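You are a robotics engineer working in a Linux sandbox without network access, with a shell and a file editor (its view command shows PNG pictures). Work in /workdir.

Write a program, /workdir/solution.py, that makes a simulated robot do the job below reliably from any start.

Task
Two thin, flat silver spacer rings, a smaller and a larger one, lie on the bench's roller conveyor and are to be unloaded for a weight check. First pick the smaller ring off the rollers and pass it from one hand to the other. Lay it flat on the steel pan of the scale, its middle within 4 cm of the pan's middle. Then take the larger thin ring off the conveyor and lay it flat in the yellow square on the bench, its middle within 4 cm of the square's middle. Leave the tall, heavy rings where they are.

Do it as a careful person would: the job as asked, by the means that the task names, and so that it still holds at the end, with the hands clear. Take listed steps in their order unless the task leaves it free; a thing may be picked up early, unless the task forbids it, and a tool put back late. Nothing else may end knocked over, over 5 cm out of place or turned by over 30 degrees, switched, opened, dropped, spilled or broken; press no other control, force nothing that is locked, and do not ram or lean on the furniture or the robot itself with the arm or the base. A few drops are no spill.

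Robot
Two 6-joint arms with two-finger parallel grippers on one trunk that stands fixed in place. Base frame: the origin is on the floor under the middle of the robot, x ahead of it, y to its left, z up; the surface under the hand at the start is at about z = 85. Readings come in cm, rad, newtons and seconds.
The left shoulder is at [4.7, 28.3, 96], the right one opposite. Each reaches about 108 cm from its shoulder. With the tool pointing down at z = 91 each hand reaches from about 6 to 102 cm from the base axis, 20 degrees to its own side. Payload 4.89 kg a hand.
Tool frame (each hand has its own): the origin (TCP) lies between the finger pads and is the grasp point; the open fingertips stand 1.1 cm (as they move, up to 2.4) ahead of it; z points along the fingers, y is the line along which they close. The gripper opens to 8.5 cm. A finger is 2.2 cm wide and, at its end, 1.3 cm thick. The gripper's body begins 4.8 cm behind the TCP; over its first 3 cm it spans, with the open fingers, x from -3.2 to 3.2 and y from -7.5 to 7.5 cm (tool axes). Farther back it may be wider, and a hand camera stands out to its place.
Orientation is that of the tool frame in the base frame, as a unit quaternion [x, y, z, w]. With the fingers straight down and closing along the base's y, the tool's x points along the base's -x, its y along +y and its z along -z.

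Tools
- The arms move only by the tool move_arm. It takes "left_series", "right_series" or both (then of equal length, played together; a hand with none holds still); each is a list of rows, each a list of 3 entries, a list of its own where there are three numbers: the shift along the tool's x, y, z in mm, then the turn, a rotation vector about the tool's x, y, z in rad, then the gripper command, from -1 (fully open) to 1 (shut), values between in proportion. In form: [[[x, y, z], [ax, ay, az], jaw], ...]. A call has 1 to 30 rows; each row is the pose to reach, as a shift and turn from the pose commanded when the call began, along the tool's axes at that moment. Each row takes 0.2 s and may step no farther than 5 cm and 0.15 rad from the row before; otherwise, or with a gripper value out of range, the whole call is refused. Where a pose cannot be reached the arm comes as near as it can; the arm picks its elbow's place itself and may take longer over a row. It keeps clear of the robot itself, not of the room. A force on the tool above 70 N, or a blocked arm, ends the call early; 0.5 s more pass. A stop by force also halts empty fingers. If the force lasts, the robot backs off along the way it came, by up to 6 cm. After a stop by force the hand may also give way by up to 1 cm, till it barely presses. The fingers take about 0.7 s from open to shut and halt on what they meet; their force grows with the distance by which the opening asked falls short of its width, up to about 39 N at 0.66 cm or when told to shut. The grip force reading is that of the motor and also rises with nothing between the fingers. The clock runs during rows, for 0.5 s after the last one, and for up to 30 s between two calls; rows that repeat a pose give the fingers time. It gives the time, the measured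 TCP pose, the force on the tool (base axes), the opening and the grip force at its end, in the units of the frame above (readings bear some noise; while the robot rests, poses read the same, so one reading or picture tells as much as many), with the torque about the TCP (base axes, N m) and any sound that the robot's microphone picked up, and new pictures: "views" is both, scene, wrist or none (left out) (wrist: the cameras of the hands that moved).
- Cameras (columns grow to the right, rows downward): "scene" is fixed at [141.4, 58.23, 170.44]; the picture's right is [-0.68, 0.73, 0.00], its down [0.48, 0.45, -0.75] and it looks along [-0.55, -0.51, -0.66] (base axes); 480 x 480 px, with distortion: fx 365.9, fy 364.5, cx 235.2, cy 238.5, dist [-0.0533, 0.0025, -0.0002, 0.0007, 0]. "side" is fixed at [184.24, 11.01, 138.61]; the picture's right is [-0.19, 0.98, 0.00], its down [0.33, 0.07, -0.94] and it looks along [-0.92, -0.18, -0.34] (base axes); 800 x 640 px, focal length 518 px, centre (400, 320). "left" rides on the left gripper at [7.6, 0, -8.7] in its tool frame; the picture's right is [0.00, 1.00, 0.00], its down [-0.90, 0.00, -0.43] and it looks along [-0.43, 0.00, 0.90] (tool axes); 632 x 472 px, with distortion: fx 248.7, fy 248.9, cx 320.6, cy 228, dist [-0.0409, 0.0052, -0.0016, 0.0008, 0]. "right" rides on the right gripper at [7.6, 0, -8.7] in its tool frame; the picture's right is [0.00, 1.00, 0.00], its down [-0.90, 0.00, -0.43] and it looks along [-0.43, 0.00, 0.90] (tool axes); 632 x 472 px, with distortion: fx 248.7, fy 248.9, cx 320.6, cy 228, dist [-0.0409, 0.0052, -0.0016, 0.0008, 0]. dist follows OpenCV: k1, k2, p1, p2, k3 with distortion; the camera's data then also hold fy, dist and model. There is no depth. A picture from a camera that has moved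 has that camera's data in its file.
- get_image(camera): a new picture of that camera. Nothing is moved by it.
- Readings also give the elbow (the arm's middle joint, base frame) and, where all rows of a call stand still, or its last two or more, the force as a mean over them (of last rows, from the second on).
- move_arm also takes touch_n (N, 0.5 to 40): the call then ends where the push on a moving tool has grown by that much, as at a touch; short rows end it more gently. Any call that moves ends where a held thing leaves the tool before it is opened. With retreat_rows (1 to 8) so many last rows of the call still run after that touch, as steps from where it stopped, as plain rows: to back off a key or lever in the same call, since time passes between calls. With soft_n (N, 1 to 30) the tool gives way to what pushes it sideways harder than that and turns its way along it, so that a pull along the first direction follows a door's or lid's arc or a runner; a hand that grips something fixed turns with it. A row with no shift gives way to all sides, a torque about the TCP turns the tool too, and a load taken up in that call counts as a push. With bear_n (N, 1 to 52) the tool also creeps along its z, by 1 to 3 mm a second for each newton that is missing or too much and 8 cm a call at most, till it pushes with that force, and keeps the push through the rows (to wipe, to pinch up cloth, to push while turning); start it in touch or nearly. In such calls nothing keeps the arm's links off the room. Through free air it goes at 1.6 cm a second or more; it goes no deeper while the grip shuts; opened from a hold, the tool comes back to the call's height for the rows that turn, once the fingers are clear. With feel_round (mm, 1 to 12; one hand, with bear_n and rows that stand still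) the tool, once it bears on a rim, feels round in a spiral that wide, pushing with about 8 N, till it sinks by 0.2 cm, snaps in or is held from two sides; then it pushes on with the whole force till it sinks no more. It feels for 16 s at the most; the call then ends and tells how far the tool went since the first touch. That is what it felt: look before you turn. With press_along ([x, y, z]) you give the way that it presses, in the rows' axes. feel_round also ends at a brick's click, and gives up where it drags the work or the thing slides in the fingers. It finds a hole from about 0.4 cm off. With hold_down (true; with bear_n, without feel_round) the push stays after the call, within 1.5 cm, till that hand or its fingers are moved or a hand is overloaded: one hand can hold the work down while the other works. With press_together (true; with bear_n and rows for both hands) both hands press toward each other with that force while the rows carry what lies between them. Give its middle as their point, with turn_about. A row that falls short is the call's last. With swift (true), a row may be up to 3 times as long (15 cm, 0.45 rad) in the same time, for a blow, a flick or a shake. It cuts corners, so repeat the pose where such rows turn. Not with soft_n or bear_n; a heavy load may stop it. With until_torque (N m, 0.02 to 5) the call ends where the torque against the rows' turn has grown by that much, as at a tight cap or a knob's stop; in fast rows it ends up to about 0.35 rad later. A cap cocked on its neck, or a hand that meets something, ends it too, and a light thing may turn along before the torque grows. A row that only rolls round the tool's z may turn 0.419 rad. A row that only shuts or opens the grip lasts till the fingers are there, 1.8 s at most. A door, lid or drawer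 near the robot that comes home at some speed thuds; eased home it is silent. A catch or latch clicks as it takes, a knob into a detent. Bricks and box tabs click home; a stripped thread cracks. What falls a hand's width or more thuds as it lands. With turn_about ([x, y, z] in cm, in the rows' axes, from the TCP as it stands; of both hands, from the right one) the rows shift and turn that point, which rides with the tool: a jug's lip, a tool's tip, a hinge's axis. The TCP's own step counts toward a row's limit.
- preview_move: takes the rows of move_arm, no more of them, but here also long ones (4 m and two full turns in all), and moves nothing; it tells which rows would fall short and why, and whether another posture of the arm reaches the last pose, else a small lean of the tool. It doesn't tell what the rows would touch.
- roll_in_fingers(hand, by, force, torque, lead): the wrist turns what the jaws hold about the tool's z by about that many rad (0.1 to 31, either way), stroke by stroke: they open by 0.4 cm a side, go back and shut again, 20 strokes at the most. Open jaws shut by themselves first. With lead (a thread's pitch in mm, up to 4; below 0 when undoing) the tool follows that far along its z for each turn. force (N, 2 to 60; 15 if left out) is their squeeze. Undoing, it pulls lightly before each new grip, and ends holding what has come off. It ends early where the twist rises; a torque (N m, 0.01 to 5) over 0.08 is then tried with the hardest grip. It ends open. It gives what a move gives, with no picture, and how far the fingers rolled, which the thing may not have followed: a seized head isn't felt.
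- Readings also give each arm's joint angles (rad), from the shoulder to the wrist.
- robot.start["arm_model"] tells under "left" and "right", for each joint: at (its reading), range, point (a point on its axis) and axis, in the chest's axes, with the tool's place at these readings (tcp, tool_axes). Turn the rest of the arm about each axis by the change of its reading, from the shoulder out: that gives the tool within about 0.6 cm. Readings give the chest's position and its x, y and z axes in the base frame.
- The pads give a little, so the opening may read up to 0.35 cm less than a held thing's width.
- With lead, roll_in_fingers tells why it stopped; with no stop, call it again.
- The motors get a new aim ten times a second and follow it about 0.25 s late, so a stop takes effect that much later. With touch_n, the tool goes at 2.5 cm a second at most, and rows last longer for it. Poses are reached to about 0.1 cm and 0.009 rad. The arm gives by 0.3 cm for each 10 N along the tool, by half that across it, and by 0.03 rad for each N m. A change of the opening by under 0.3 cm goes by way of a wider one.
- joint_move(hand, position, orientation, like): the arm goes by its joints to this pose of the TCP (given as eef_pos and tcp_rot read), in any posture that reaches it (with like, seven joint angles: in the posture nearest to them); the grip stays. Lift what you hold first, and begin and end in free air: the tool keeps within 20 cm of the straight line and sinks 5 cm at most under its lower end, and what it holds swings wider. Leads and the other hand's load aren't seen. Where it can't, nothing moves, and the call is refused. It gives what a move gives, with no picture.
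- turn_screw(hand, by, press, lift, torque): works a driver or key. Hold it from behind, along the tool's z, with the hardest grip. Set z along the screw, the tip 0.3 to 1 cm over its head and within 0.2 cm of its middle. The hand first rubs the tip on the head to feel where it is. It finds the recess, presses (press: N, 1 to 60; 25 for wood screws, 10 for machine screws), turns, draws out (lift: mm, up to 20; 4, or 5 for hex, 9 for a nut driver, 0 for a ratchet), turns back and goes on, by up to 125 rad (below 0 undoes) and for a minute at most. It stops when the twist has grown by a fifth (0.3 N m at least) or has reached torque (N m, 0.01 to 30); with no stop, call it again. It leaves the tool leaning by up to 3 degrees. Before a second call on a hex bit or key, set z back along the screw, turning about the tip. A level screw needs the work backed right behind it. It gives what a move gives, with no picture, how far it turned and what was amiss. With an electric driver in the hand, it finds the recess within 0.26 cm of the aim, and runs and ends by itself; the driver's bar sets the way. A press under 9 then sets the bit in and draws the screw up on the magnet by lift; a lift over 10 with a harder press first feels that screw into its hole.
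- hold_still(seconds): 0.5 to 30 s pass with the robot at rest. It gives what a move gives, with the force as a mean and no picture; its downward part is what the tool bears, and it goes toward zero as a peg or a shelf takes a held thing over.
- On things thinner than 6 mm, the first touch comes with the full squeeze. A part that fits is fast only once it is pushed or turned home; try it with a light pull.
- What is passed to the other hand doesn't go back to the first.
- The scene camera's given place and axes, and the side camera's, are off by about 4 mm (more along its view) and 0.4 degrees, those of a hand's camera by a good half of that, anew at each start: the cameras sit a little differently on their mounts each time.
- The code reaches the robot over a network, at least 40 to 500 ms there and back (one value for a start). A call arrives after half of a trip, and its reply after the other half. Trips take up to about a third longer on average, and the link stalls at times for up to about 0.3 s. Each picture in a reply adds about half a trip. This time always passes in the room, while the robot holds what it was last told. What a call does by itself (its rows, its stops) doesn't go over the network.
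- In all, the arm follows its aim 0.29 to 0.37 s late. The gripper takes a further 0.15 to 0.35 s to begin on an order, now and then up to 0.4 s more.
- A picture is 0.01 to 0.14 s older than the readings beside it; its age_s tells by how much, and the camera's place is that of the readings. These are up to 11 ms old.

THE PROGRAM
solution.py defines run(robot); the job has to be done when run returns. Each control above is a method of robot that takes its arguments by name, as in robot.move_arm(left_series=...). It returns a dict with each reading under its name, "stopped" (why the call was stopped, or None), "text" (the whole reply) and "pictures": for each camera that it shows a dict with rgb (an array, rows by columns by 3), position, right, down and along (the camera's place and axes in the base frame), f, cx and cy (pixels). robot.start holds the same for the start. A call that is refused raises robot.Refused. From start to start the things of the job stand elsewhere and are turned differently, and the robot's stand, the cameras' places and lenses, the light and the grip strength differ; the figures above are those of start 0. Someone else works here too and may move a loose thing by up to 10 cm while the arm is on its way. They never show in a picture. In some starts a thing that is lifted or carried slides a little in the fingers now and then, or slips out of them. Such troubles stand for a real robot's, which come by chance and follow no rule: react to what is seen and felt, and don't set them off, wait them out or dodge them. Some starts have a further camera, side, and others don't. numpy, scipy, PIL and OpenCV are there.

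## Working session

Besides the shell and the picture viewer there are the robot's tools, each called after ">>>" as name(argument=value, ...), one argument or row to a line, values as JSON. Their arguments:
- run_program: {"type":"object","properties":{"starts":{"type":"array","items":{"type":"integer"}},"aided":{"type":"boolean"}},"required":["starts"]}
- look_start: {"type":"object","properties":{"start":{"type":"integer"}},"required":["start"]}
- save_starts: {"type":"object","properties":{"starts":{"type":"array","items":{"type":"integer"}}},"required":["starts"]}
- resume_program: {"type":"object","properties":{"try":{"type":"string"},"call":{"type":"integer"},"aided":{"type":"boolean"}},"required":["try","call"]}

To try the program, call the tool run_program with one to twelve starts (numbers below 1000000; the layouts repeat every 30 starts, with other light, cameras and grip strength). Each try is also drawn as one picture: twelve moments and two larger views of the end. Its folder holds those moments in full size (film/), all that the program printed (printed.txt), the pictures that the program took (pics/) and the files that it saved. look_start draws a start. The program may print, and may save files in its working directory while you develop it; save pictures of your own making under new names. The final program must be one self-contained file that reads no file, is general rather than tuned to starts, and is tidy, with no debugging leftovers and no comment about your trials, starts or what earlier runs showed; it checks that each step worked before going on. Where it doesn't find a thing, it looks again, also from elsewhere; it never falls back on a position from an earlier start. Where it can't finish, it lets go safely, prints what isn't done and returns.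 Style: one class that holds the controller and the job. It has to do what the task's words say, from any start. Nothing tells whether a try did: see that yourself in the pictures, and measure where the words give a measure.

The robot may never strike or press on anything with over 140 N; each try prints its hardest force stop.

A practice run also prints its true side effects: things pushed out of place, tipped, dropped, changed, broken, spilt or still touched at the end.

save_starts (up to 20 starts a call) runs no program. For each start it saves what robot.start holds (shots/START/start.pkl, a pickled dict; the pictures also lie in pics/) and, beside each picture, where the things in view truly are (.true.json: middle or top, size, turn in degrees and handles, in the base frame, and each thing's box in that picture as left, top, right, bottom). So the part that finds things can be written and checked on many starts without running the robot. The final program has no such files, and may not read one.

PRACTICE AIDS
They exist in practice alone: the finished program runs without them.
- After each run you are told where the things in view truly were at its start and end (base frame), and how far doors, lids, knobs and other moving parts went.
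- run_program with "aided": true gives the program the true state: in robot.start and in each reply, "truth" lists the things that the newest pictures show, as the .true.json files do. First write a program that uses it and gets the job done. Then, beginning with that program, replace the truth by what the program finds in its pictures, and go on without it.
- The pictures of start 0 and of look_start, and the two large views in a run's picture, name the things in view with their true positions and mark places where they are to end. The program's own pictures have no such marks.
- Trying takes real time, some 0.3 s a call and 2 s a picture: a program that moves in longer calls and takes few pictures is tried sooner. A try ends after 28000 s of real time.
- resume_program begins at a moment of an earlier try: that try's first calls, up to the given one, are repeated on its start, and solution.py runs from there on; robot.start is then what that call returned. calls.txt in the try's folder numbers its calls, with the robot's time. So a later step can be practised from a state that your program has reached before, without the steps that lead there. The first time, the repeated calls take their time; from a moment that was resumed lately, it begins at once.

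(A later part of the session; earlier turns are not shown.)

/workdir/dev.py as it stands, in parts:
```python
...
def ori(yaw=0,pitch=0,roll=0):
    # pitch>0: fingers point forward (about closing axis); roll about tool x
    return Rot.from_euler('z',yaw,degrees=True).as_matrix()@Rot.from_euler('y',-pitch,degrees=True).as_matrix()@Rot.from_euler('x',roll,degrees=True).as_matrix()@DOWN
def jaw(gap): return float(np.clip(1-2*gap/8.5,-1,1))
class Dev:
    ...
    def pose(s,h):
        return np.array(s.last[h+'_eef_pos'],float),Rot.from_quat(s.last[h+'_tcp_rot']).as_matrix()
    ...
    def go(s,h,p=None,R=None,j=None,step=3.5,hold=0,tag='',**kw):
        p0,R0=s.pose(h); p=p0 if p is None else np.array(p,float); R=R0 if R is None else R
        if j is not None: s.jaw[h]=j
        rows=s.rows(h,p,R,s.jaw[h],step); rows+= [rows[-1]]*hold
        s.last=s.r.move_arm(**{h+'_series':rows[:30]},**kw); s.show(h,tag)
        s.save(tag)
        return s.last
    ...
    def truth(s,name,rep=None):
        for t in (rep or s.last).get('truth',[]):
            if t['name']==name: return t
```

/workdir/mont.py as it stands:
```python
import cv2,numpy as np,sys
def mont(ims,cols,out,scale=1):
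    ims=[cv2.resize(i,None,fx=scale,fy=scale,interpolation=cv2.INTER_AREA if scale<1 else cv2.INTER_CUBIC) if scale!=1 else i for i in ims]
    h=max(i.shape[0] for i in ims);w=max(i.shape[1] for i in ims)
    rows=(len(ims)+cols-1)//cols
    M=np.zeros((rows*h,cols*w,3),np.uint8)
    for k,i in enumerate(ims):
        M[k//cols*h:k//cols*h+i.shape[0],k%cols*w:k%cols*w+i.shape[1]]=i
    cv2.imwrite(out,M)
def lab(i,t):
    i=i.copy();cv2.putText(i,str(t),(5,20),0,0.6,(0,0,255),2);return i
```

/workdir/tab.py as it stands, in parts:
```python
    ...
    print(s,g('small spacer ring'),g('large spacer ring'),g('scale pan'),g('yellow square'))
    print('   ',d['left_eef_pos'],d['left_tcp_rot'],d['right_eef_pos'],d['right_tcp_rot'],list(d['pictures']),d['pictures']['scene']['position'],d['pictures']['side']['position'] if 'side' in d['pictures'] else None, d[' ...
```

>>> resume_program(
  try="runs/005_start0",
  call=28,
  aided=true,
)

```text
start 0: the program ran to its end; ended at 67 s after 2 calls; force stops 0; side effects: none; picture: runs/006_start0/film.png
truly, at the start (base frame, cm): small spacer ring middle [91.5, 29.0, 91.4], turned -95.0 degrees; scale pan top [89.5, -53.5, 91.0], turned -90.0 degrees; large spacer ring middle [92.8, 45.8, 91.4], turned -97.0 degrees; yellow square top [84.0, -14.0, 85.0], turned -90.0 degrees; track start button middle [71.0, 8.7, 91.7], slid to -0.0 (shut 0.0, open 0.4); track stop button middle [76.5, 8.7, 91.7], slid to -0.0 (shut 0.0, open 0.4); track direction switch middle [83.5, 8.7, 92.3], turned to 0.0 degrees (shut 0.0, open 70.0)
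truly, at the end (base frame, cm): small spacer ring middle [60.1, -6.6, 85.4], turned -108.0 degrees; scale pan top [89.5, -53.5, 91.0], turned -90.0 degrees; large spacer ring middle [92.8, 45.8, 91.4], turned -97.0 degrees; yellow square top [84.0, -14.0, 85.0], turned -90.0 degrees; track start button middle [71.0, 8.7, 91.7], slid to -0.0 (shut 0.0, open 0.4); track stop button middle [76.5, 8.7, 91.7], slid to -0.0 (shut 0.0, open 0.4); track direction switch middle [83.5, 8.7, 92.3], turned to 0.0 degrees (shut 0.0, open 70.0); thirty-first bench conveyor roller middle [89.0, 33.2, 89.4], turned to -0.0 degrees (shut 0.0, open 360.0); thirtieth bench conveyor roller middle [89.0, 37.8, 89.4], turned to -0.0 degrees (shut 0.0, open 360.0); thirty-second bench conveyor roller middle [89.0, 28.6, 89.4], turned to -0.0 degrees (shut 0.0, open 360.0); twenty-ninth bench conveyor roller middle [89.0, 42.4, 89.4], turned to 0.0 degrees (shut 0.0, open 360.0); thirty-third bench conveyor roller middle [89.0, 24.1, 89.4], turned to -0.0 degrees (shut 0.0, open 360.0); twenty-eighth bench conveyor roller middle [89.0, 46.9, 89.4], turned to -0.0 degrees (shut 0.0, open 360.0); thirty-fourth bench conveyor roller middle [89.0, 19.5, 89.4], turned to 0.0 degrees (shut 0.0, open 360.0); track power switch middle [92.5, 8.7, 92.3], turned to 70.0 degrees (shut 0.0, open 70.0); twenty-seventh bench conveyor roller middle [89.0, 51.5, 89.4], turned to -0.0 degrees (shut 0.0, open 360.0)
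truly, parts that move: track start button slides from 0 (shut) to 4 (open) mm: -0 at the start, -0 to -0 on the way, -0 at the end; track stop button slides from 0 (shut) to 4 (open) mm: -0 at the start, -0 to -0 on the way, -0 at the end; track direction switch turns from 0 (shut) to 70 (open) degrees: 0 at the start, 0 to 0 on the way, 0 at the end; thirty-fourth bench conveyor roller turns from 0 (shut) to 360 (open) degrees: 0 at the start, 0 to 0 on the way, 0 at the end; track power switch turns from 0 (shut) to 70 (open) degrees: 70 at the start, 70 to 70 on the way, 70 at the end; thirty-third bench conveyor roller turns from 0 (shut) to 360 (open) degrees: -0 at the start, -0 to -0 on the way, -0 at the end; thirty-second bench conveyor roller turns from 0 (shut) to 360 (open) degrees: -0 at the start, -0 to -0 on the way, -0 at the end; thirty-first bench conveyor roller turns from 0 (shut) to 360 (open) degrees: -0 at the start, -0 to -0 on the way, -0 at the end
 right t 64.8 [59.95, -9.89, 92.03] [0.002, 0.995, 0.0, -0.104] F [-0.2, 1.0, -0.6] M [-0.03, -0.01, 0.0] gap 1.31 39.4 stop None
   off [-0.04  5.29  1.96] 0 -99.0
 right t 67.1 [60.04, -18.49, 92.72] [0.253, 0.962, 0.029, -0.102] F [-0.4, 1.0, -0.4] M [-0.08, 0.01, 0.03] gap 0.0 31.2 stop stopped in row 8 (right hand): the held thing left the tool; the commanded pose is now the measured one
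   off [ 4.12 10.35  8.42] 0 -108.0
```

```bash
cd /workdir; cat > solution.py <<'E'
import sys; sys.path.insert(0,'/workdir')
from dev import *
def run(robot):
    d=Dev(robot)
    d.jaw['right']=1
    def st():
        t=d.truth('small spacer ring'); pr,Rr=d.pose('right')
        if t: print('   off',np.round(Rr.T@(np.array(t['centre'])-pr),2),t['tilt'],t['yaw'])
    pr,Rr=d.pose('right')
    for k in range(3):
        d.go('right',pr,ori(-70*((k+1)%2),-12),views='wrist'); st()
        if d.last['right_finger_gap']<.5: return
    for k in range(8):
        d.go('right',pr+[0,-6*(k+1),-k],step=1,views='wrist'); st()
        if d.last['right_finger_gap']<.5: return
E
```

```text
(no output)
```

>>> resume_program(
  try="runs/005_start0",
  call=28,
  aided=true,
)

```text
start 0: the program ran to its end; ended at 91 s after 11 calls; force stops 0; side effects: spacer is still touched; picture: runs/007_start0/film.png
truly, at the start (base frame, cm): small spacer ring middle [91.5, 29.0, 91.4], turned -95.0 degrees; scale pan top [89.5, -53.5, 91.0], turned -90.0 degrees; large spacer ring middle [92.8, 45.8, 91.4], turned -97.0 degrees; yellow square top [84.0, -14.0, 85.0], turned -90.0 degrees; track start button middle [71.0, 8.7, 91.7], slid to -0.0 (shut 0.0, open 0.4); track stop button middle [76.5, 8.7, 91.7], slid to -0.0 (shut 0.0, open 0.4); track direction switch middle [83.5, 8.7, 92.3], turned to 0.0 degrees (shut 0.0, open 70.0)
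truly, at the end (base frame, cm): small spacer ring middle [67.4, -44.2, 94.8], turned -169.0 degrees; scale pan top [89.5, -53.5, 91.0], turned -90.0 degrees; large spacer ring middle [92.8, 45.8, 91.4], turned -97.0 degrees; yellow square top [84.0, -14.0, 85.0], turned -90.0 degrees; bench scale middle [87.2, -53.5, 88.0], turned -90.0 degrees; track start button middle [71.0, 8.7, 91.7], slid to -0.0 (shut 0.0, open 0.4); track stop button middle [76.5, 8.7, 91.7], slid to -0.0 (shut 0.0, open 0.4); thirty-first bench conveyor roller middle [89.0, 33.2, 89.4], turned to -0.0 degrees (shut 0.0, open 360.0); thirtieth bench conveyor roller middle [89.0, 37.8, 89.4], turned to -0.0 degrees (shut 0.0, open 360.0); thirty-second bench conveyor roller middle [89.0, 28.6, 89.4], turned to -0.0 degrees (shut 0.0, open 360.0); twenty-ninth bench conveyor roller middle [89.0, 42.4, 89.4], turned to 0.0 degrees (shut 0.0, open 360.0); thirty-third bench conveyor roller middle [89.0, 24.1, 89.4], turned to -0.0 degrees (shut 0.0, open 360.0); twenty-eighth bench conveyor roller middle [89.0, 46.9, 89.4], turned to -0.0 degrees (shut 0.0, open 360.0); thirty-fourth bench conveyor roller middle [89.0, 19.5, 89.4], turned to 0.0 degrees (shut 0.0, open 360.0); track direction switch middle [83.5, 8.7, 92.3], turned to 0.0 degrees (shut 0.0, open 70.0); twenty-seventh bench conveyor roller middle [89.0, 51.5, 89.4], turned to -0.0 degrees (shut 0.0, open 360.0)
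truly, parts that move: track start button slides from 0 (shut) to 4 (open) mm: -0 at the start, -0 to -0 on the way, -0 at the end; track stop button slides from 0 (shut) to 4 (open) mm: -0 at the start, -0 to -0 on the way, -0 at the end; track direction switch turns from 0 (shut) to 70 (open) degrees: 0 at the start, 0 to 0 on the way, 0 at the end; track power switch turns from 0 (shut) to 70 (open) degrees: 70 at the start, 70 to 70 on the way, 70 at the end; thirty-fourth bench conveyor roller turns from 0 (shut) to 360 (open) degrees: 0 at the start, 0 to 0 on the way, 0 at the end; thirty-third bench conveyor roller turns from 0 (shut) to 360 (open) degrees: -0 at the start, -0 to -0 on the way, -0 at the end; thirty-first bench conveyor roller turns from 0 (shut) to 360 (open) degrees: -0 at the start, -0 to -0 on the way, -0 at the end; thirtieth bench conveyor roller turns from 0 (shut) to 360 (open) degrees: -0 at the start, -0 to -0 on the way, -0 at the end
 right t 64.6 [62.74, 1.46, 103.84] [0.57, 0.815, 0.06, -0.087] F [-0.7, 0.7, 0.5] M [-0.06, 0.0, -0.01] gap 1.33 38.7 stop None
   off [-0.04  5.21  1.97] 0 -169.0
 right t 67.9 [62.83, 1.47, 103.7] [0.002, 0.994, 0.002, -0.105] F [0.4, -0.4, -0.2] M [-0.06, -0.04, 0.01] gap 1.34 39.5 stop None
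   off [-0.06  5.22  1.95] 1 -99.0
 right t 71.1 [62.56, 1.6, 103.91] [0.57, 0.815, 0.059, -0.085] F [-0.5, 0.0, 0.5] M [-0.01, 0.04, 0.01] gap 1.34 38.4 stop None
   off [0.   5.3  1.95] 0 -169.0
 right t 73.5 [62.7, -4.46, 103.77] [0.57, 0.815, 0.059, -0.085] F [-0.8, -0.6, -0.3] M [-0.03, 0.06, -0.05] gap 1.34 39.0 stop None
   off [-0.01  5.25  1.9 ] 0 -169.0
 right t 76.2 [62.8, -10.5, 102.78] [0.57, 0.815, 0.06, -0.084] F [0.4, 0.5, -0.9] M [-0.02, 0.04, 0.0] gap 1.34 38.4 stop None
   off [0.02 5.26 1.94] 0 -169.0
 right t 78.6 [62.61, -16.44, 101.83] [0.57, 0.815, 0.06, -0.084] F [-0.7, -0.2, 0.6] M [-0.04, 0.08, -0.03] gap 1.34 38.8 stop None
   off [-0.04  5.23  1.97] 0 -169.0
 right t 81.0 [62.7, -22.63, 100.61] [0.57, 0.815, 0.059, -0.085] F [-0.3, -0.3, -0.3] M [-0.04, 0.01, -0.01] gap 1.34 38.7 stop None
   off [-0.05  5.24  1.94] 0 -169.0
 right t 83.1 [62.89, -28.37, 99.8] [0.57, 0.815, 0.059, -0.085] F [0.2, 0.5, -1.1] M [-0.02, 0.03, -0.06] gap 1.34 38.3 stop None
   off [-0.01  5.26  1.94] 0 -169.0
 right t 85.5 [62.63, -34.54, 98.87] [0.57, 0.815, 0.059, -0.085] F [-0.5, -0.7, -0.1] M [0.02, 0.06, -0.03] gap 1.34 38.6 stop None
   off [-0.02  5.22  1.9 ] 0 -169.0
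 right t 87.9 [62.77, -40.54, 97.83] [0.57, 0.815, 0.059, -0.085] F [-0.2, 0.3, 0.6] M [-0.02, 0.05, -0.01] gap 1.34 38.8 stop None
   off [-0.05  5.27  1.96] 0 -169.0
 right t 90.3 [62.56, -46.42, 96.75] [0.57, 0.815, 0.059, -0.085] F [0.6, -1.2, 0.5] M [-0.04, 0.06, 0.02] gap 1.34 38.9 stop None
   off [-0.08  5.28  1.97] 0 -169.0
```

```bash
cd /workdir; cat > vis.py <<'E'
import numpy as np, cv2, json, glob, pickle
from scipy import ndimage
from scipy.spatial.transform import Rotation
RIM,THICK=1.2,0.8
UP=np.array([0,0,1.])
def project(view,pts):
    rel=(pts-view['position'])@view['axes']
    depth=np.maximum(rel[...,2],1e-3)
    x=rel[...,0]/depth;y=rel[...,1]/depth
    k1,k2,p1,p2,k3=view['dist']
    r2=np.minimum(x*x+y*y,4.)
    g=1+r2*(k1+r2*(k2+r2*k3))
    u=view['f']*(x*g+2*p1*x*y+p2*(r2+2*x*x))+view['cx']
    v=view['fy']*(y*g+p1*(r2+2*y*y)+2*p2*x*y)+view['cy']
    out=(r2>=4)|(rel[...,2]<1)
    return np.stack([np.where(out,-1e3,u),np.where(out,-1e3,v)],-1)
def edge_field(img,sigma,floor,spread=2.0):
    img=cv2.GaussianBlur(img.astype(np.float32),(0,0),sigma)
    gx=cv2.Scharr(img,-1,1,0,scale=1/32);gy=cv2.Scharr(img,-1,0,1,scale=1/32)
    xx,yy,xy=(gx*gx).mean(2),(gy*gy).mean(2),(gx*gy).mean(2)
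    e=xx+yy
    n=cv2.GaussianBlur(e,(0,0),spread)+floor**2+0.5*e
    return np.dstack([(xx-yy)/n,2*xy/n])
def prep(p):
    v={k:p[k] for k in('rgb','f','cx','cy')}
    v['position']=np.array(p['position'],float)
    v['axes']=Rotation.from_matrix(np.array([p['right'],p['down'],p['along']],float).T).as_matrix()
    v['fy']=p.get('fy',p['f']);v['dist']=np.array(p.get('dist',np.zeros(5)),float)
    v['edges']=edge_field(p['rgb'],0.8,1.2)
    return v
def load(f):
    p=json.load(open(f.replace('.png','.json')));p['rgb']=cv2.imread(f)[...,::-1].copy();return prep(p)
def sample(img,uv):
    uv=uv.astype(np.float32)
    return cv2.remap(img,uv[...,0],uv[...,1],cv2.INTER_LINEAR,borderValue=0)
def grid(origin,ax,ay,half,cell):
    a=np.arange(-half[0],half[0]+1e-6,cell);b=np.arange(-half[1],half[1]+1e-6,cell)
    return origin+a[None,:,None]*ax+b[:,None,None]*ay
def basis(n):
    a=np.cross([0,1.,0.01],n);a/=np.linalg.norm(a,axis=-1,keepdims=True)
    return a,np.cross(n,a)
def ring_terms(view,c,n,R,K=64,edges=None):
    c=np.atleast_2d(c);n=np.atleast_2d(n)
    n=n*np.sign(((view['position']-c)*n).sum(1))[:,None]
    a,b=basis(n);th=np.arange(K)*2*np.pi/K
    e=a[:,None]*np.cos(th)[:,None]+b[:,None]*np.sin(th)[:,None]
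    out=[]
    for r,side in((R,1),(R-RIM,-1)):
        mid=c[:,None]+r*e
        top=project(view,mid+n[:,None]*THICK/2);low=project(view,mid-n[:,None]*THICK/2)
        t=np.roll(top,-1,1)-np.roll(top,1,1);t/=np.linalg.norm(t,axis=2,keepdims=True)+1e-9
        d=np.dstack([t[...,1]**2-t[...,0]**2,-2*t[...,0]*t[...,1]])
        wall=side*((view['position']-mid)*e).sum(2)>0
        E=view['edges'] if edges is None else edges
        st=(sample(E,top)*d).sum(2);sl=(sample(E,low)*d).sum(2)
        out.append((np.where(wall,0.65*sl+0.55*st,st),top,low,wall))
    return out
def ring_score(view,c,n,R,**kw):
    (o,*_),(i,*_)=ring_terms(view,c,n,R,**kw)
    return o.mean(1),i.mean(1)
def ring_peaks(view,origin,n,R,half,cell=.25,count=4):
    a,b=basis(n);G=grid(origin,a,b,half,cell);uv=project(view,G)
    h,w=view['rgb'].shape[:2]
    ok=(uv[...,0]>1)&(uv[...,0]<w-2)&(uv[...,1]>1)&(uv[...,1]<h-2)
    ok=cv2.erode(ok.astype(np.uint8),np.ones((5,5)))
    F=edge_field(sample(view['rgb'],uv),.8,1.2)*ok[...,None]
    m=int((R+1)/cell);y,x=np.mgrid[-m:m+1,-m:m+1]*cell;r=np.hypot(x,y)+1e-9
    S=[]
    for rr in(R,R-RIM):
        k=np.exp(-.5*((r-rr)/.25)**2);k/=k.sum()
        S.append(cv2.filter2D(F[...,0],-1,k*(x*x-y*y)/r**2,borderType=0)+cv2.filter2D(F[...,1],-1,k*2*x*y/r**2,borderType=0))
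    S=S[0]+S[1]+np.minimum(*S)
    pk=np.argwhere((S==ndimage.maximum_filter(S,int(3/cell)))&(S>0))
    pk=sorted(pk,key=lambda p:-S[tuple(p)])[:count]
    return [(S[tuple(p)]/3,G[tuple(p)]) for p in pk]
def fit_ring(views,c,n,R,sxy,sz,stilt,rounds=9,N=260,seed=0):
    rng=np.random.default_rng(seed);a,b=basis(n)
    cov=np.diag(np.square([sxy,sxy,sz,stilt,stilt])+1e-12);mean=np.zeros(5)
    def poses(x):
        nn=n+x[:,3:4]*a+x[:,4:5]*b
        return c+x[:,:3]@np.array([a,b,n]),nn/np.linalg.norm(nn,axis=1,keepdims=True)
    for k in range(rounds):
        x=rng.multivariate_normal(mean,cov,N);x[0]=mean
        s=sum(sum(ring_score(v,*poses(x),R,K=48)) for v in views)
        el=x[np.argsort(-s)[:N//10]];w=np.linspace(2,.3,len(el));w/=w.sum()
        new=w@el;d=el-new
        cov=.75*1.5*(d.T*w)@d+.25*cov*.6+.3*np.outer(new-mean,new-mean);mean=new
    cc,nn=poses(mean[None])
    o,i=np.mean([ring_score(v,cc,nn,R,K=96) for v in views],0)[:,0]
    return cc[0],nn[0],o,i
def draw(view,c,n,R,img=None,col=(0,0,255),z=1):
    img=cv2.resize(view['rgb'][...,::-1],None,fx=z,fy=z,interpolation=cv2.INTER_CUBIC) if img is None else img
    for s,top,low,wall in ring_terms(view,c,n,R,K=48):
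        for p in top[0]: cv2.circle(img,tuple(np.round((p+.5)*z-.5).astype(int)),1,col,-1)
        for p in low[0][wall[0]]: cv2.circle(img,tuple(np.round((p+.5)*z-.5).astype(int)),1,(255,0,0),-1)
    return img
def truth(s):
    T={}
    for f in glob.glob(f'/workdir/shots/{s}/pics/*.true.json'):
        for t in json.load(open(f))['things']: T[t['name']]=np.array(t.get('centre') or t.get('top'))
    return T
E
cat > t1.py <<'E'
from vis import *
import time
np.set_printoptions(precision=2,suppress=True,linewidth=200)
for s in range(30):
    T=truth(s);line=f'{s:2d}'
    for cam in('scene','side'):
        v=load(f'shots/{s}/pics/000_{cam}.png')
        for name,R in(('small spacer ring',6),('large spacer ring',7.2)):
            t0=time.time()
            res=[]
            for sc,c in ring_peaks(v,np.array([80,30,91.4]),UP,R,(35,60)):
                c,n,o,i=fit_ring([v],c,UP,R,.4,0,0,rounds=4,N=80)
                res.append(((o+i+min(o,i))/3,sc,np.linalg.norm(c-T[name])))
            good=[r for r in res if r[2]<2.5];bad=[r for r in res if r[2]>=2.5]
            g=max(good) if good else (0,0,9);b=max(bad) if bad else (0,0,0)
            line+=f' | {g[0]:.2f} {g[1]:.2f} e{g[2]:.1f} bad {b[0]:.2f} {b[1]:.2f}'
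    print(line,f'{time.time()-t0:.2f}')
E
python3 t1.py
```

```text
 0 | 0.55 0.45 e0.5 bad 0.32 0.27 | 0.62 0.46 e0.4 bad 0.25 0.22 | 0.57 0.51 e0.9 bad 0.34 0.32 | 0.68 0.55 e0.9 bad 0.31 0.25 0.19
 1 | 0.37 0.45 e1.3 bad 0.39 0.24 | 0.32 0.41 e0.6 bad 0.44 0.26 | 0.65 0.51 e1.5 bad 0.26 0.30 | 0.63 0.53 e1.5 bad 0.30 0.24 0.18
 2 | 0.39 0.46 e1.1 bad 0.35 0.25 | 0.38 0.43 e0.5 bad 0.48 0.35 | 0.48 0.44 e0.5 bad 0.36 0.34 | 0.52 0.47 e0.3 bad 0.32 0.20 0.21
 3 | 0.44 0.48 e1.1 bad 0.36 0.34 | 0.34 0.44 e0.5 bad 0.48 0.42 | 0.74 0.53 e0.1 bad 0.27 0.23 | 0.84 0.50 e0.2 bad 0.39 0.33 0.18
 4 | 0.61 0.51 e0.8 bad 0.33 0.28 | 0.61 0.52 e1.0 bad 0.44 0.29 | 0.48 0.47 e0.5 bad 0.46 0.34 | 0.56 0.53 e0.4 bad 0.33 0.21 0.18
 5 | 0.41 0.48 e0.9 bad 0.37 0.31 | 0.40 0.39 e1.0 bad 0.43 0.30 | 0.41 0.31 e0.5 bad 0.40 0.28 | 0.57 0.47 e0.6 bad 0.36 0.21 0.18
 6 | 0.35 0.37 e1.5 bad 0.38 0.26 | 0.00 0.00 e9.0 bad 0.50 0.31 | 0.52 0.49 e0.4 bad 0.47 0.33 | 0.50 0.52 e0.4 bad 0.37 0.25 0.18
 7 | 0.68 0.60 e1.4 bad 0.36 0.30 | 0.67 0.59 e1.3 bad 0.50 0.39 | 0.00 0.00 e9.0 bad 0.49 0.32 | 0.63 0.53 e1.0 bad 0.41 0.30 0.18
 8 | 0.50 0.38 e1.1 bad 0.32 0.27 | 0.42 0.39 e1.1 bad 0.40 0.31 | 0.46 0.40 e0.9 bad 0.41 0.31 | 0.46 0.43 e0.8 bad 0.40 0.25 0.18
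 9 | 0.51 0.52 e0.6 bad 0.33 0.27 | 0.49 0.44 e0.8 bad 0.47 0.39 | 0.51 0.52 e2.3 bad 0.37 0.29 | 0.51 0.43 e1.6 bad 0.52 0.46 0.18
10 | 0.35 0.38 e0.6 bad 0.35 0.30 | 0.35 0.39 e2.4 bad 0.48 0.38 | 0.45 0.50 e0.9 bad 0.49 0.33 | 0.49 0.51 e0.9 bad 0.45 0.36 0.19
11 | 0.47 0.52 e1.1 bad 0.35 0.29 | 0.44 0.50 e1.1 bad 0.35 0.28 | 0.67 0.48 e0.1 bad 0.36 0.30 | 0.73 0.34 e0.1 bad 0.37 0.30 0.20
12 | 0.68 0.59 e0.3 bad 0.38 0.32 | 0.65 0.54 e0.2 bad 0.46 0.40 | 0.59 0.54 e0.2 bad 0.39 0.33 | 0.60 0.51 e0.3 bad 0.29 0.25 0.19
13 | 0.59 0.54 e0.7 bad 0.37 0.29 | 0.49 0.46 e0.9 bad 0.34 0.30 | 0.72 0.53 e0.8 bad 0.43 0.34 | 0.78 0.49 e0.6 bad 0.41 0.27 0.20
14 | 0.34 0.40 e0.6 bad 0.36 0.29 | 0.27 0.41 e0.7 bad 0.52 0.33 | 0.36 0.34 e2.0 bad 0.45 0.38 | 0.48 0.48 e2.3 bad 0.26 0.22 0.20
15 | 0.66 0.60 e1.3 bad 0.36 0.31 | 0.68 0.60 e1.2 bad 0.51 0.28 | 0.46 0.40 e0.3 bad 0.35 0.30 | 0.53 0.51 e0.3 bad 0.37 0.23 0.19
16 | 0.58 0.52 e0.7 bad 0.32 0.30 | 0.47 0.42 e0.8 bad 0.49 0.39 | 0.71 0.39 e0.3 bad 0.29 0.25 | 0.69 0.28 e0.3 bad 0.28 0.26 0.19
17 | 0.59 0.57 e1.9 bad 0.34 0.31 | 0.56 0.51 e1.7 bad 0.46 0.27 | 0.59 0.38 e0.6 bad 0.40 0.30 | 0.39 0.31 e0.5 bad 0.46 0.27 0.18
18 | 0.47 0.42 e0.8 bad 0.37 0.32 | 0.49 0.47 e0.8 bad 0.50 0.41 | 0.80 0.52 e0.4 bad 0.31 0.27 | 0.78 0.48 e0.4 bad 0.33 0.33 0.19
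19 | 0.50 0.44 e0.6 bad 0.34 0.29 | 0.33 0.45 e0.9 bad 0.48 0.39 | 0.68 0.55 e1.3 bad 0.40 0.31 | 0.66 0.43 e1.1 bad 0.33 0.29 0.20
20 | 0.73 0.51 e0.5 bad 0.48 0.29 | 0.80 0.54 e0.3 bad 0.53 0.27 | 0.65 0.55 e0.4 bad 0.27 0.31 | 0.70 0.54 e0.4 bad 0.30 0.34 0.19
21 | 0.40 0.48 e0.3 bad 0.35 0.28 | 0.33 0.43 e1.3 bad 0.51 0.31 | 0.71 0.52 e0.4 bad 0.26 0.27 | 0.82 0.58 e0.3 bad 0.46 0.41 0.19
22 | 0.41 0.44 e1.2 bad 0.33 0.28 | 0.34 0.42 e2.0 bad 0.34 0.27 | 0.63 0.50 e1.0 bad 0.38 0.30 | 0.58 0.49 e0.5 bad 0.35 0.28 0.18
23 | 0.73 0.57 e0.1 bad 0.36 0.33 | 0.72 0.54 e0.2 bad 0.52 0.43 | 0.55 0.50 e0.8 bad 0.43 0.34 | 0.52 0.50 e0.7 bad 0.36 0.29 0.22
24 | 0.52 0.56 e1.0 bad 0.42 0.26 | 0.31 0.43 e1.1 bad 0.47 0.39 | 0.00 0.00 e9.0 bad 0.55 0.37 | 0.00 0.00 e9.0 bad 0.66 0.47 0.20
25 | 0.52 0.47 e0.8 bad 0.41 0.35 | 0.45 0.40 e0.9 bad 0.46 0.30 | 0.62 0.57 e0.7 bad 0.36 0.33 | 0.54 0.49 e0.5 bad 0.42 0.42 0.19
26 | 0.62 0.51 e0.6 bad 0.32 0.27 | 0.38 0.47 e0.8 bad 0.46 0.29 | 0.75 0.55 e0.7 bad 0.38 0.31 | 0.84 0.54 e0.6 bad 0.45 0.38 0.18
27 | 0.62 0.52 e1.4 bad 0.34 0.30 | 0.39 0.47 e1.7 bad 0.34 0.28 | 0.58 0.56 e0.4 bad 0.41 0.36 | 0.65 0.54 e0.5 bad 0.41 0.25 0.18
28 | 0.60 0.54 e0.6 bad 0.35 0.31 | 0.74 0.61 e0.6 bad 0.36 0.29 | 0.45 0.43 e0.8 bad 0.42 0.26 | 0.45 0.48 e1.1 bad 0.33 0.28 0.18
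29 | 0.29 0.41 e0.3 bad 0.27 0.24 | 0.25 0.39 e1.3 bad 0.49 0.24 | 0.72 0.58 e0.6 bad 0.33 0.33 | 0.75 0.54 e0.6 bad 0.31 0.27 0.18
```

```bash
cd /workdir; cat > t2.py <<'E'
from vis import *
from mont import *
import time
np.set_printoptions(precision=2,suppress=True,linewidth=200)
S=(91.5,29,91.4);L=(92.8,45.8,91.4);H=(62.4,6.85,101.95)
cases=[('003','014_left',S,6),('003','014_left',L,7.2),('003','016_left',S,6),('003','016_left',L,7.2),('003','017_left',S,6),('003','017_left',L,7.2),('003','021_left',(91.1,29.1,97.1),6),('003','022_left',(62.1,6.9,101.6),6),
('005','026_left',H,6),('005','027_right',H,6),('005','028_right',H,6),('005','031_right',H,6),('005','033_left',H,6),('005','038_right',H,6),('005','039_right',(70.8,-4.9,85.4),6)]
ims=[]
for r,f,t,R in cases:
    v=load(f'runs/{r}_start0/pics/{f}.png');t=np.array(t)
    pk=ring_peaks(v,np.array([*t[:2].round(),t[2]]),UP,R,(30,30))
    print(f,R,[(round(float(s),2),round(float(np.linalg.norm(c-t)),1)) for s,c in pk],end=' ')
    for seed in range(2):
        t0=time.time()
        c,n,o,i=fit_ring([v],pk[0][1],UP,R,.4,.4,.07,seed=seed)
        print('| err',c-t,'tilt',np.degrees(n[:2]),f'{o:.2f} {i:.2f}',end=' ')
    print(f'{time.time()-t0:.2f}')
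    ims.append(lab(draw(v,c,n,R),f))
mont([ims[k] for k in(2,4,6,8,10,13)],3,'v/a.png')
E
python3 t2.py
```

```text
014_left 6 [(0.46, 0.6), (0.22, 16.5), (0.22, 10.2), (0.2, 17.7)] | err [ 0.64 -0.18 -0.5 ] tilt [-0.45  0.78] 0.68 0.67 | err [ 0.65 -0.18 -0.51] tilt [-0.45  0.78] 0.68 0.67 0.09
014_left 7.2 [(0.38, 0.5), (0.23, 22.2), (0.23, 15.1), (0.22, 23.8)] | err [ 0.39 -0.02 -0.22] tilt [-0.07  0.44] 0.59 0.59 | err [ 0.39 -0.03 -0.22] tilt [-0.04  0.45] 0.59 0.58 0.08
016_left 6 [(0.53, 0.5), (0.3, 30.2), (0.21, 10.3), (0.21, 17.0)] | err [ 0.31  0.02 -0.13] tilt [0.44 0.71] 0.77 0.78 | err [ 0.31  0.02 -0.14] tilt [0.45 0.74] 0.77 0.78 0.08
016_left 7.2 [(0.33, 0.2), (0.26, 16.6), (0.22, 15.2), (0.22, 16.9)] | err [ 0.32  0.05 -0.17] tilt [-0.3   0.08] 0.72 0.76 | err [ 0.32  0.05 -0.16] tilt [-0.28  0.09] 0.72 0.76 0.08
017_left 6 [(0.43, 0.6), (0.26, 18.3), (0.2, 13.5), (0.19, 28.1)] | err [ 0.3   0.02 -0.06] tilt [0.19 0.15] 0.78 0.76 | err [ 0.31  0.02 -0.06] tilt [0.2  0.17] 0.78 0.76 0.08
017_left 7.2 [(0.34, 0.6), (0.28, 16.6), (0.21, 28.9), (0.19, 19.1)] | err [ 0.3   0.04 -0.06] tilt [-0.12  0.01] 0.77 0.85 | err [ 0.3   0.05 -0.06] tilt [-0.13 -0.  ] 0.77 0.85 0.08
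021_left 6 [(0.26, 1.5), (0.21, 27.1), (0.2, 12.4), (0.17, 22.9)] | err [ 0.58 -0.31 -0.41] tilt [ 0.75 -1.25] 0.48 0.55 | err [ 0.37 -0.01 -0.12] tilt [ 2.3  -2.04] 0.68 0.66 0.08
022_left 6 [(0.31, 0.4), (0.2, 22.9), (0.2, 24.1), (0.19, 14.2)] | err [ 0.3   0.06 -0.  ] tilt [ 2.06 -2.15] 0.78 0.78 | err [ 0.3   0.06 -0.01] tilt [ 2.07 -2.14] 0.79 0.78 0.08
026_left 6 [(0.3, 0.7), (0.22, 2.9), (0.19, 22.9), (0.19, 22.5)] | err [ 0.29  0.05 -0.06] tilt [ 0.01 -0.  ] 0.67 0.79 | err [ 0.29  0.05 -0.06] tilt [ 0.02 -0.02] 0.67 0.79 0.08
027_right 6 [(0.33, 0.2), (0.19, 11.3), (0.19, 22.0), (0.19, 25.0)] | err [-0.14  0.08 -0.07] tilt [ 0.22 -0.4 ] 0.62 0.67 | err [-0.15  0.08 -0.08] tilt [ 0.11 -0.36] 0.62 0.67 0.08
028_right 6 [(0.26, 0.2), (0.19, 17.8), (0.16, 9.9), (0.15, 15.2)] | err [-0.13  0.06 -0.06] tilt [-0.12 -1.  ] 0.50 0.51 | err [-0.13  0.06 -0.06] tilt [-0.09 -0.97] 0.50 0.51 0.08
031_right 6 [(0.21, 0.2), (0.16, 14.4), (0.15, 11.9), (0.14, 10.9)] | err [-0.09  0.02 -0.09] tilt [ 0.38 -0.71] 0.48 0.42 | err [-0.09  0.02 -0.09] tilt [ 0.34 -0.75] 0.49 0.42 0.12
033_left 6 [(0.26, 0.9), (0.18, 22.5), (0.18, 13.8), (0.17, 11.6)] | err [ 0.27  0.   -0.07] tilt [ 0.24 -0.26] 0.59 0.67 | err [ 0.28 -0.   -0.07] tilt [ 0.13 -0.32] 0.60 0.67 0.08
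038_right 6 [(0.42, 0.2), (0.16, 10.9), (0.16, 14.6), (0.13, 10.7)] | err [-0.1   0.01 -0.11] tilt [0.21 0.22] 0.74 0.71 | err [-0.1   0.02 -0.11] tilt [0.2  0.23] 0.74 0.71 0.11
039_right 6 [(0.66, 0.5), (0.21, 23.8), (0.19, 20.2), (0.18, 27.5)] | err [-0.22  0.19 -0.02] tilt [0.85 1.06] 1.00 0.96 | err [-0.22  0.2  -0.02] tilt [0.9  1.05] 1.00 0.96 0.08
```

View /workdir/v/a.png

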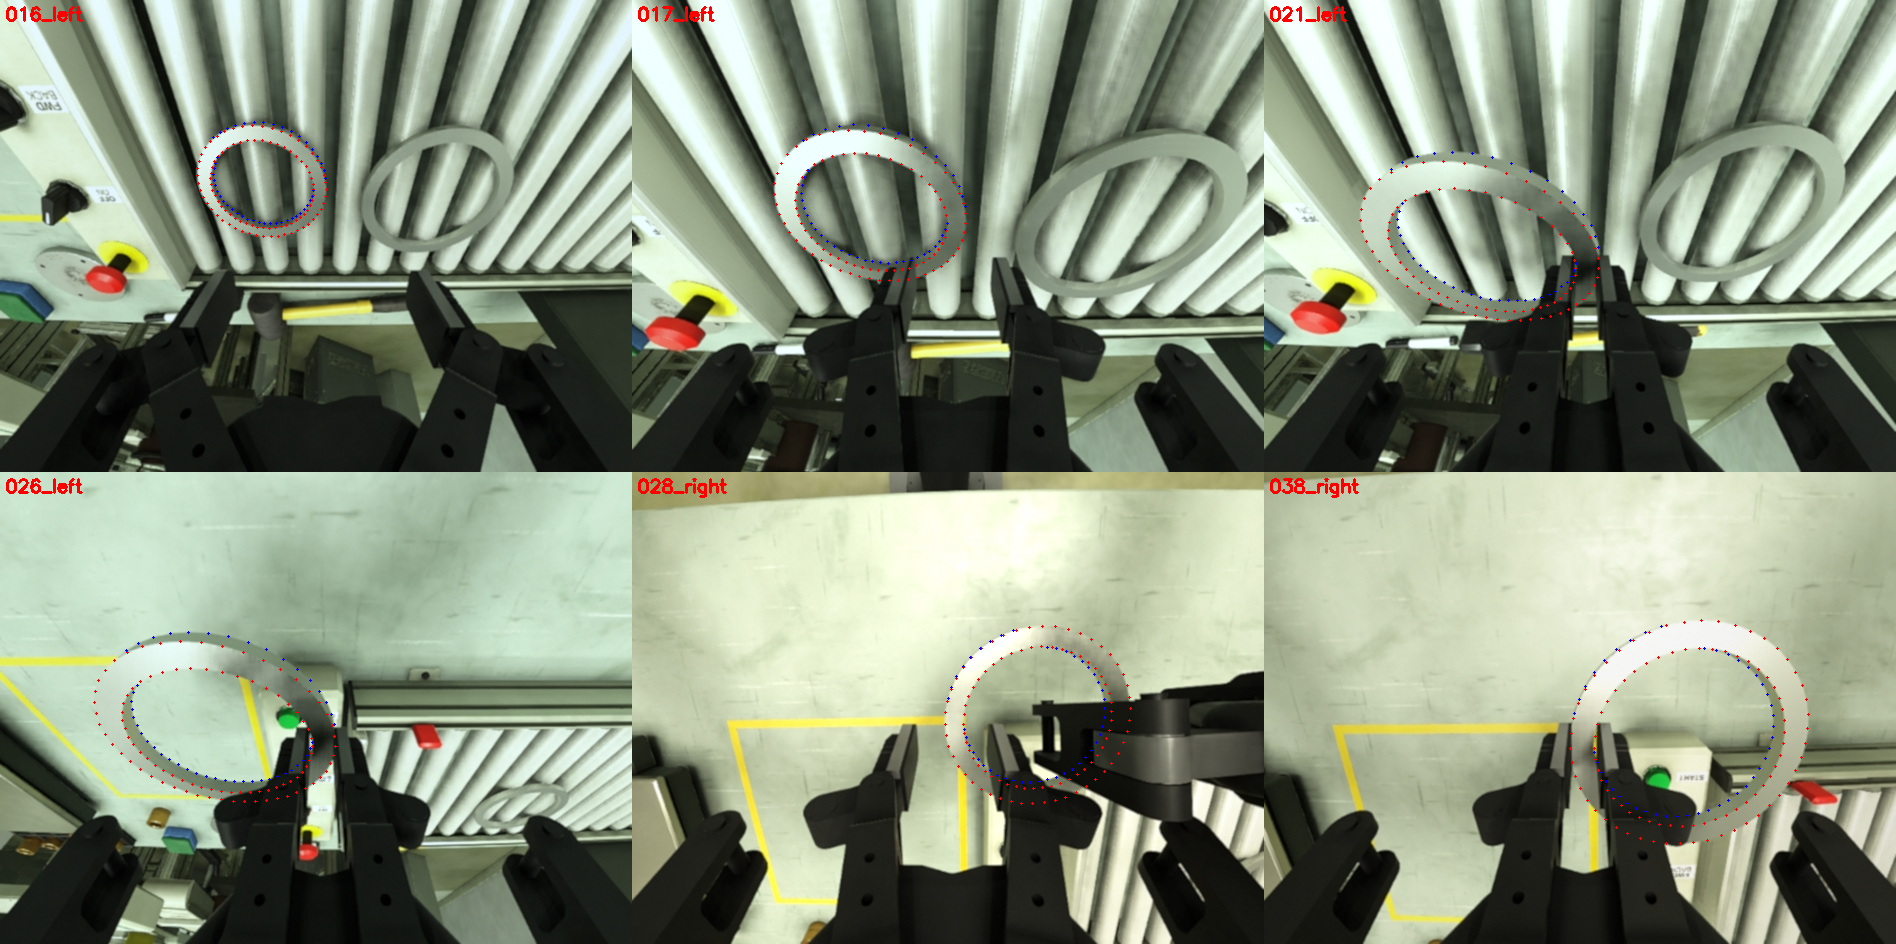

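```bash
cd /workdir; cat > t3.py <<'E'
from vis import *
from mont import *
def top(v,z,c,half,cell=.1):
    G=grid(np.array([*c,z]),np.array([0,1.,0]),np.array([1.,0,0]),half,cell)
    im=sample(v['rgb'],project(v,G))[...,::-1].copy()
    for y in range(int(c[1]-half[0]),int(c[1]+half[0])+1):
        if y%5==0:
            u=int(round((y-c[1]+half[0])/cell));cv2.line(im,(u,0),(u,12),(0,0,255),1);cv2.putText(im,str(y),(u-8,24),0,.4,(0,0,255),1)
    for x in range(int(c[0]-half[1]),int(c[0]+half[1])+1):
        if x%5==0:
            u=int(round((x-c[0]+half[1])/cell));cv2.line(im,(0,u),(12,u),(0,0,255),1);cv2.putText(im,str(x),(14,u+4),0,.4,(0,0,255),1)
    return im
print(truth(20)['yellow square'],truth(3)['yellow square'],truth(8)['yellow square'])
a=top(load('shots/20/pics/000_scene.png'),91.5,(84,30),(30,28))
b=top(load('shots/8/pics/000_scene.png'),91.5,(79,30),(30,28))
c=top(load('shots/3/pics/000_left.png'),91.5,(79,25),(30,28))
d=top(load('runs/005_start0/pics/046_right.png'),91,(87,-50),(30,28))
e=top(load('shots/8/pics/000_scene.png'),85,(72,-9),(30,28))
f=top(load('shots/25/pics/000_scene.png'),85,(72,0),(90,56),.3)
mont([a,b,c,d,e,f],3,'v/a.png')
E
python3 t3.py
```

```text
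[79. -9. 85.] [ 74. -14.  85.] [74. -9. 85.]
```

View /workdir/v/a.png

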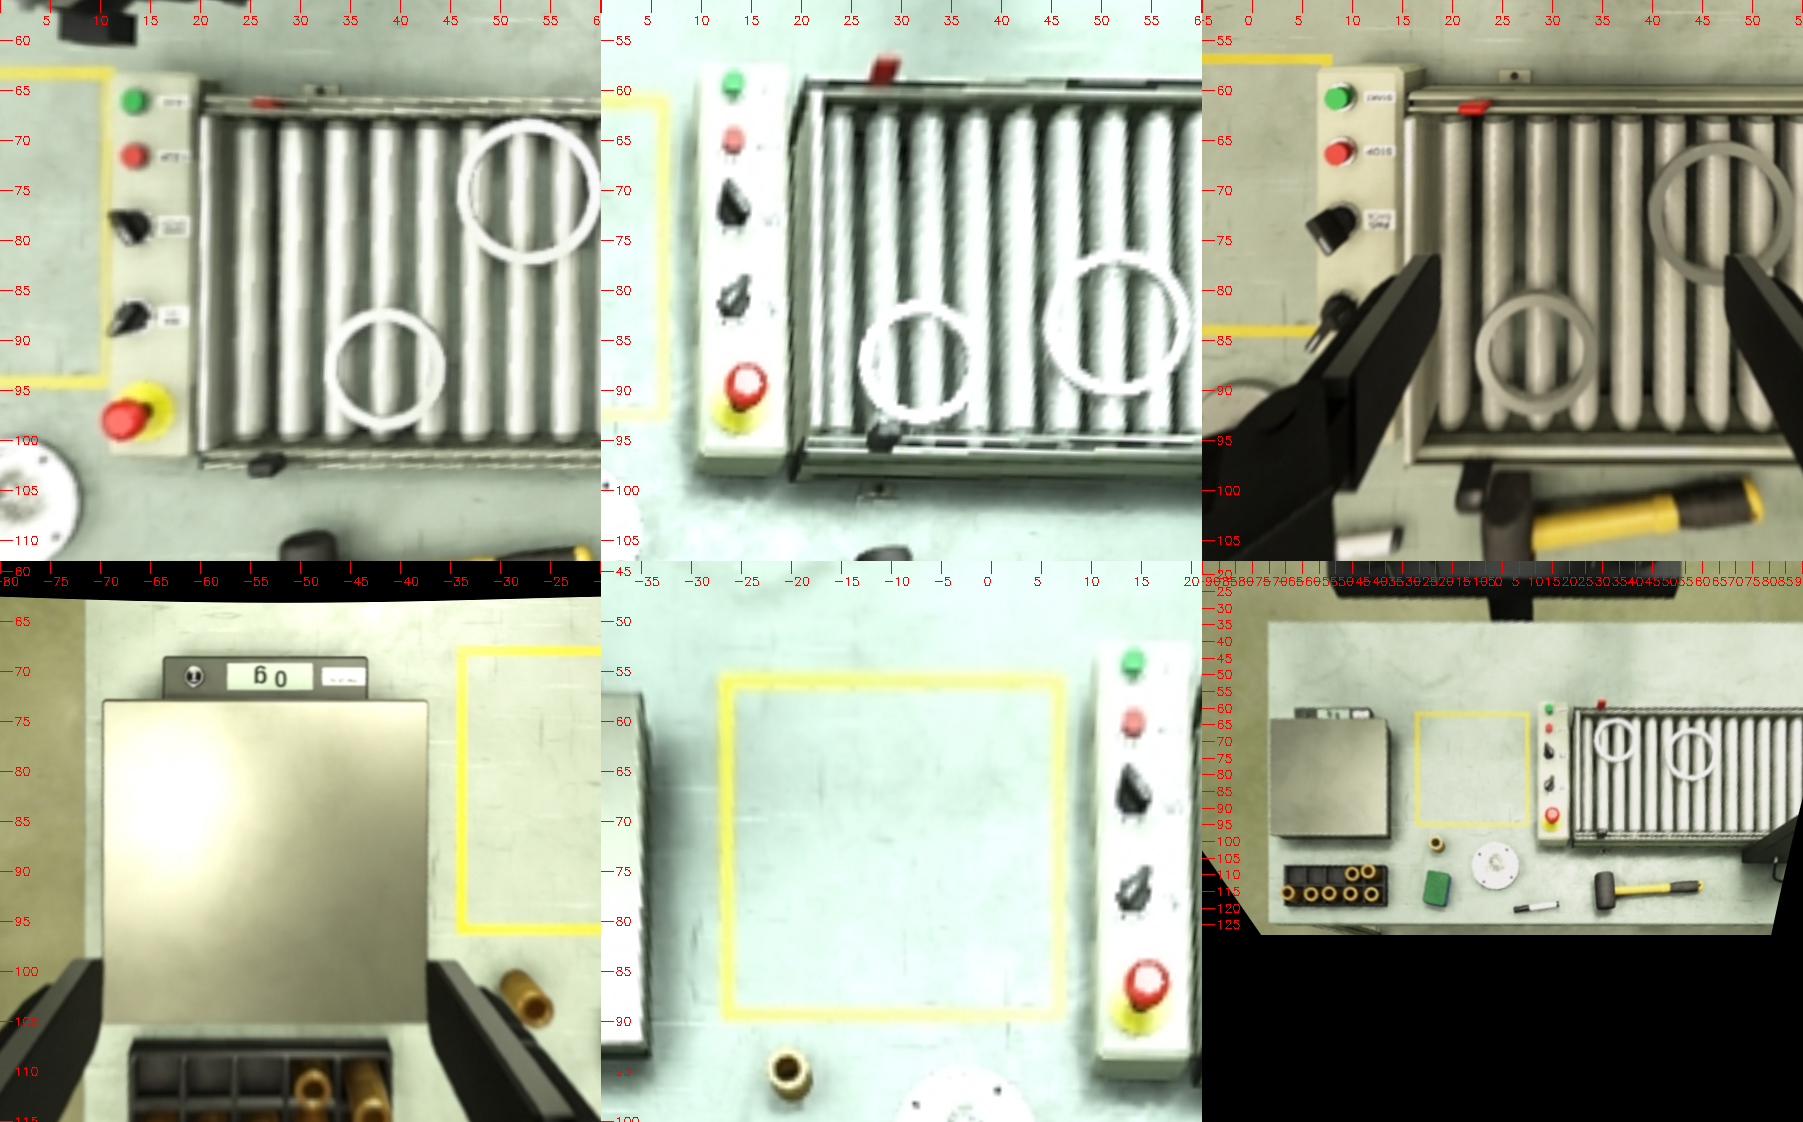

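```bash
cd /workdir; cat > solution.py <<'E'
import sys; sys.path.insert(0,'/workdir')
from dev import *
def run(robot):
    d=Dev(robot)
    d.show=lambda *a:None
    for x,y in ((71.7,40),(74.0,40),(69.0,40),(82,15.7),(82,18.6),(71.7,22.2),(80,33.2),(80,35.5)):
        d.go('left',[x,y,101],ori(),1,hold=3)
        d.go('left',[x,y,92.3],step=.5,touch_n=2.5)
        print(x,y,'tip',round(d.last['left_eef_pos'][2]-2.38,2),bool(d.last['stopped']))
        d.go('left',[x,y,101])
    d.go('left',[50,30,110])
    d.go('left',[50,40,94],ori(0,40),-1,views='wrist')
E
```

```text
(no output)
```

>>> run_program(
  starts=[0],
)

```text
start 0: the program ran to its end; ended at 66 s after 26 calls; force stops 0; side effects: none; picture: runs/008_start0/film.png
truly, at the start (base frame, cm): small spacer ring middle [91.5, 29.0, 91.4], turned -95.0 degrees; scale pan top [89.5, -53.5, 91.0], turned -90.0 degrees; large spacer ring middle [92.8, 45.8, 91.4], turned -97.0 degrees; yellow square top [84.0, -14.0, 85.0], turned -90.0 degrees; track start button middle [71.0, 8.7, 91.7], slid to -0.0 (shut 0.0, open 0.4); track stop button middle [76.5, 8.7, 91.7], slid to -0.0 (shut 0.0, open 0.4); track direction switch middle [83.5, 8.7, 92.3], turned to 0.0 degrees (shut 0.0, open 70.0)
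truly, at the end (base frame, cm): small spacer ring middle [91.5, 29.0, 91.4], turned -95.0 degrees; scale pan top [89.5, -53.5, 91.0], turned -90.0 degrees; large spacer ring middle [92.8, 45.8, 91.4], turned -97.0 degrees; yellow square top [84.0, -14.0, 85.0], turned -90.0 degrees; track start button middle [71.0, 8.7, 91.7], slid to -0.0 (shut 0.0, open 0.4); thirtieth bench conveyor roller middle [89.0, 37.8, 89.4], turned to -2.0 degrees (shut 0.0, open 360.0); twenty-ninth bench conveyor roller middle [89.0, 42.4, 89.4], turned to 0.0 degrees (shut 0.0, open 360.0); thirty-first bench conveyor roller middle [89.0, 33.2, 89.4], turned to -3.3 degrees (shut 0.0, open 360.0); twenty-eighth bench conveyor roller middle [89.0, 46.9, 89.4], turned to -0.0 degrees (shut 0.0, open 360.0); thirty-second bench conveyor roller middle [89.0, 28.6, 89.4], turned to 0.0 degrees (shut 0.0, open 360.0); track stop button middle [76.5, 8.7, 91.7], slid to -0.0 (shut 0.0, open 0.4); twenty-seventh bench conveyor roller middle [89.0, 51.5, 89.4], turned to -0.0 degrees (shut 0.0, open 360.0); thirty-third bench conveyor roller middle [89.0, 24.1, 89.4], turned to 0.0 degrees (shut 0.0, open 360.0); twenty-sixth bench conveyor roller middle [89.0, 56.1, 89.4], turned to 0.0 degrees (shut 0.0, open 360.0); thirty-fourth bench conveyor roller middle [89.0, 19.5, 89.4], turned to 0.0 degrees (shut 0.0, open 360.0); twenty-fifth bench conveyor roller middle [89.0, 60.7, 89.4], turned to 0.0 degrees (shut 0.0, open 360.0)
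truly, parts that move: track start button slides from 0 (shut) to 4 (open) mm: -0 at the start, -0 to -0 on the way, -0 at the end; track stop button slides from 0 (shut) to 4 (open) mm: -0 at the start, -0 to -0 on the way, -0 at the end; track direction switch turns from 0 (shut) to 70 (open) degrees: 0 at the start, 0 to 0 on the way, 0 at the end; thirtieth bench conveyor roller turns from 0 (shut) to 360 (open) degrees: -0 at the start, -2.1 to -0 on the way, -2 at the end; twenty-ninth bench conveyor roller turns from 0 (shut) to 360 (open) degrees: 0 at the start, 0 to 0 on the way, 0 at the end; thirty-first bench conveyor roller turns from 0 (shut) to 360 (open) degrees: -0 at the start, -3.3 to -0 on the way, -3.3 at the end; twenty-eighth bench conveyor roller turns from 0 (shut) to 360 (open) degrees: -0 at the start, -0 to -0 on the way, -0 at the end; thirty-second bench conveyor roller turns from 0 (shut) to 360 (open) degrees: -0 at the start, -0 to -0 on the way, 0 at the end
71.7 40 tip 92.2 True
74.0 40 tip 90.27 True
69.0 40 tip 89.84 False
82 15.7 tip 93.5 True
82 18.6 tip 91.69 True
71.7 22.2 tip 95.21 True
80 33.2 tip 91.0 True
80 35.5 tip 90.28 True
```

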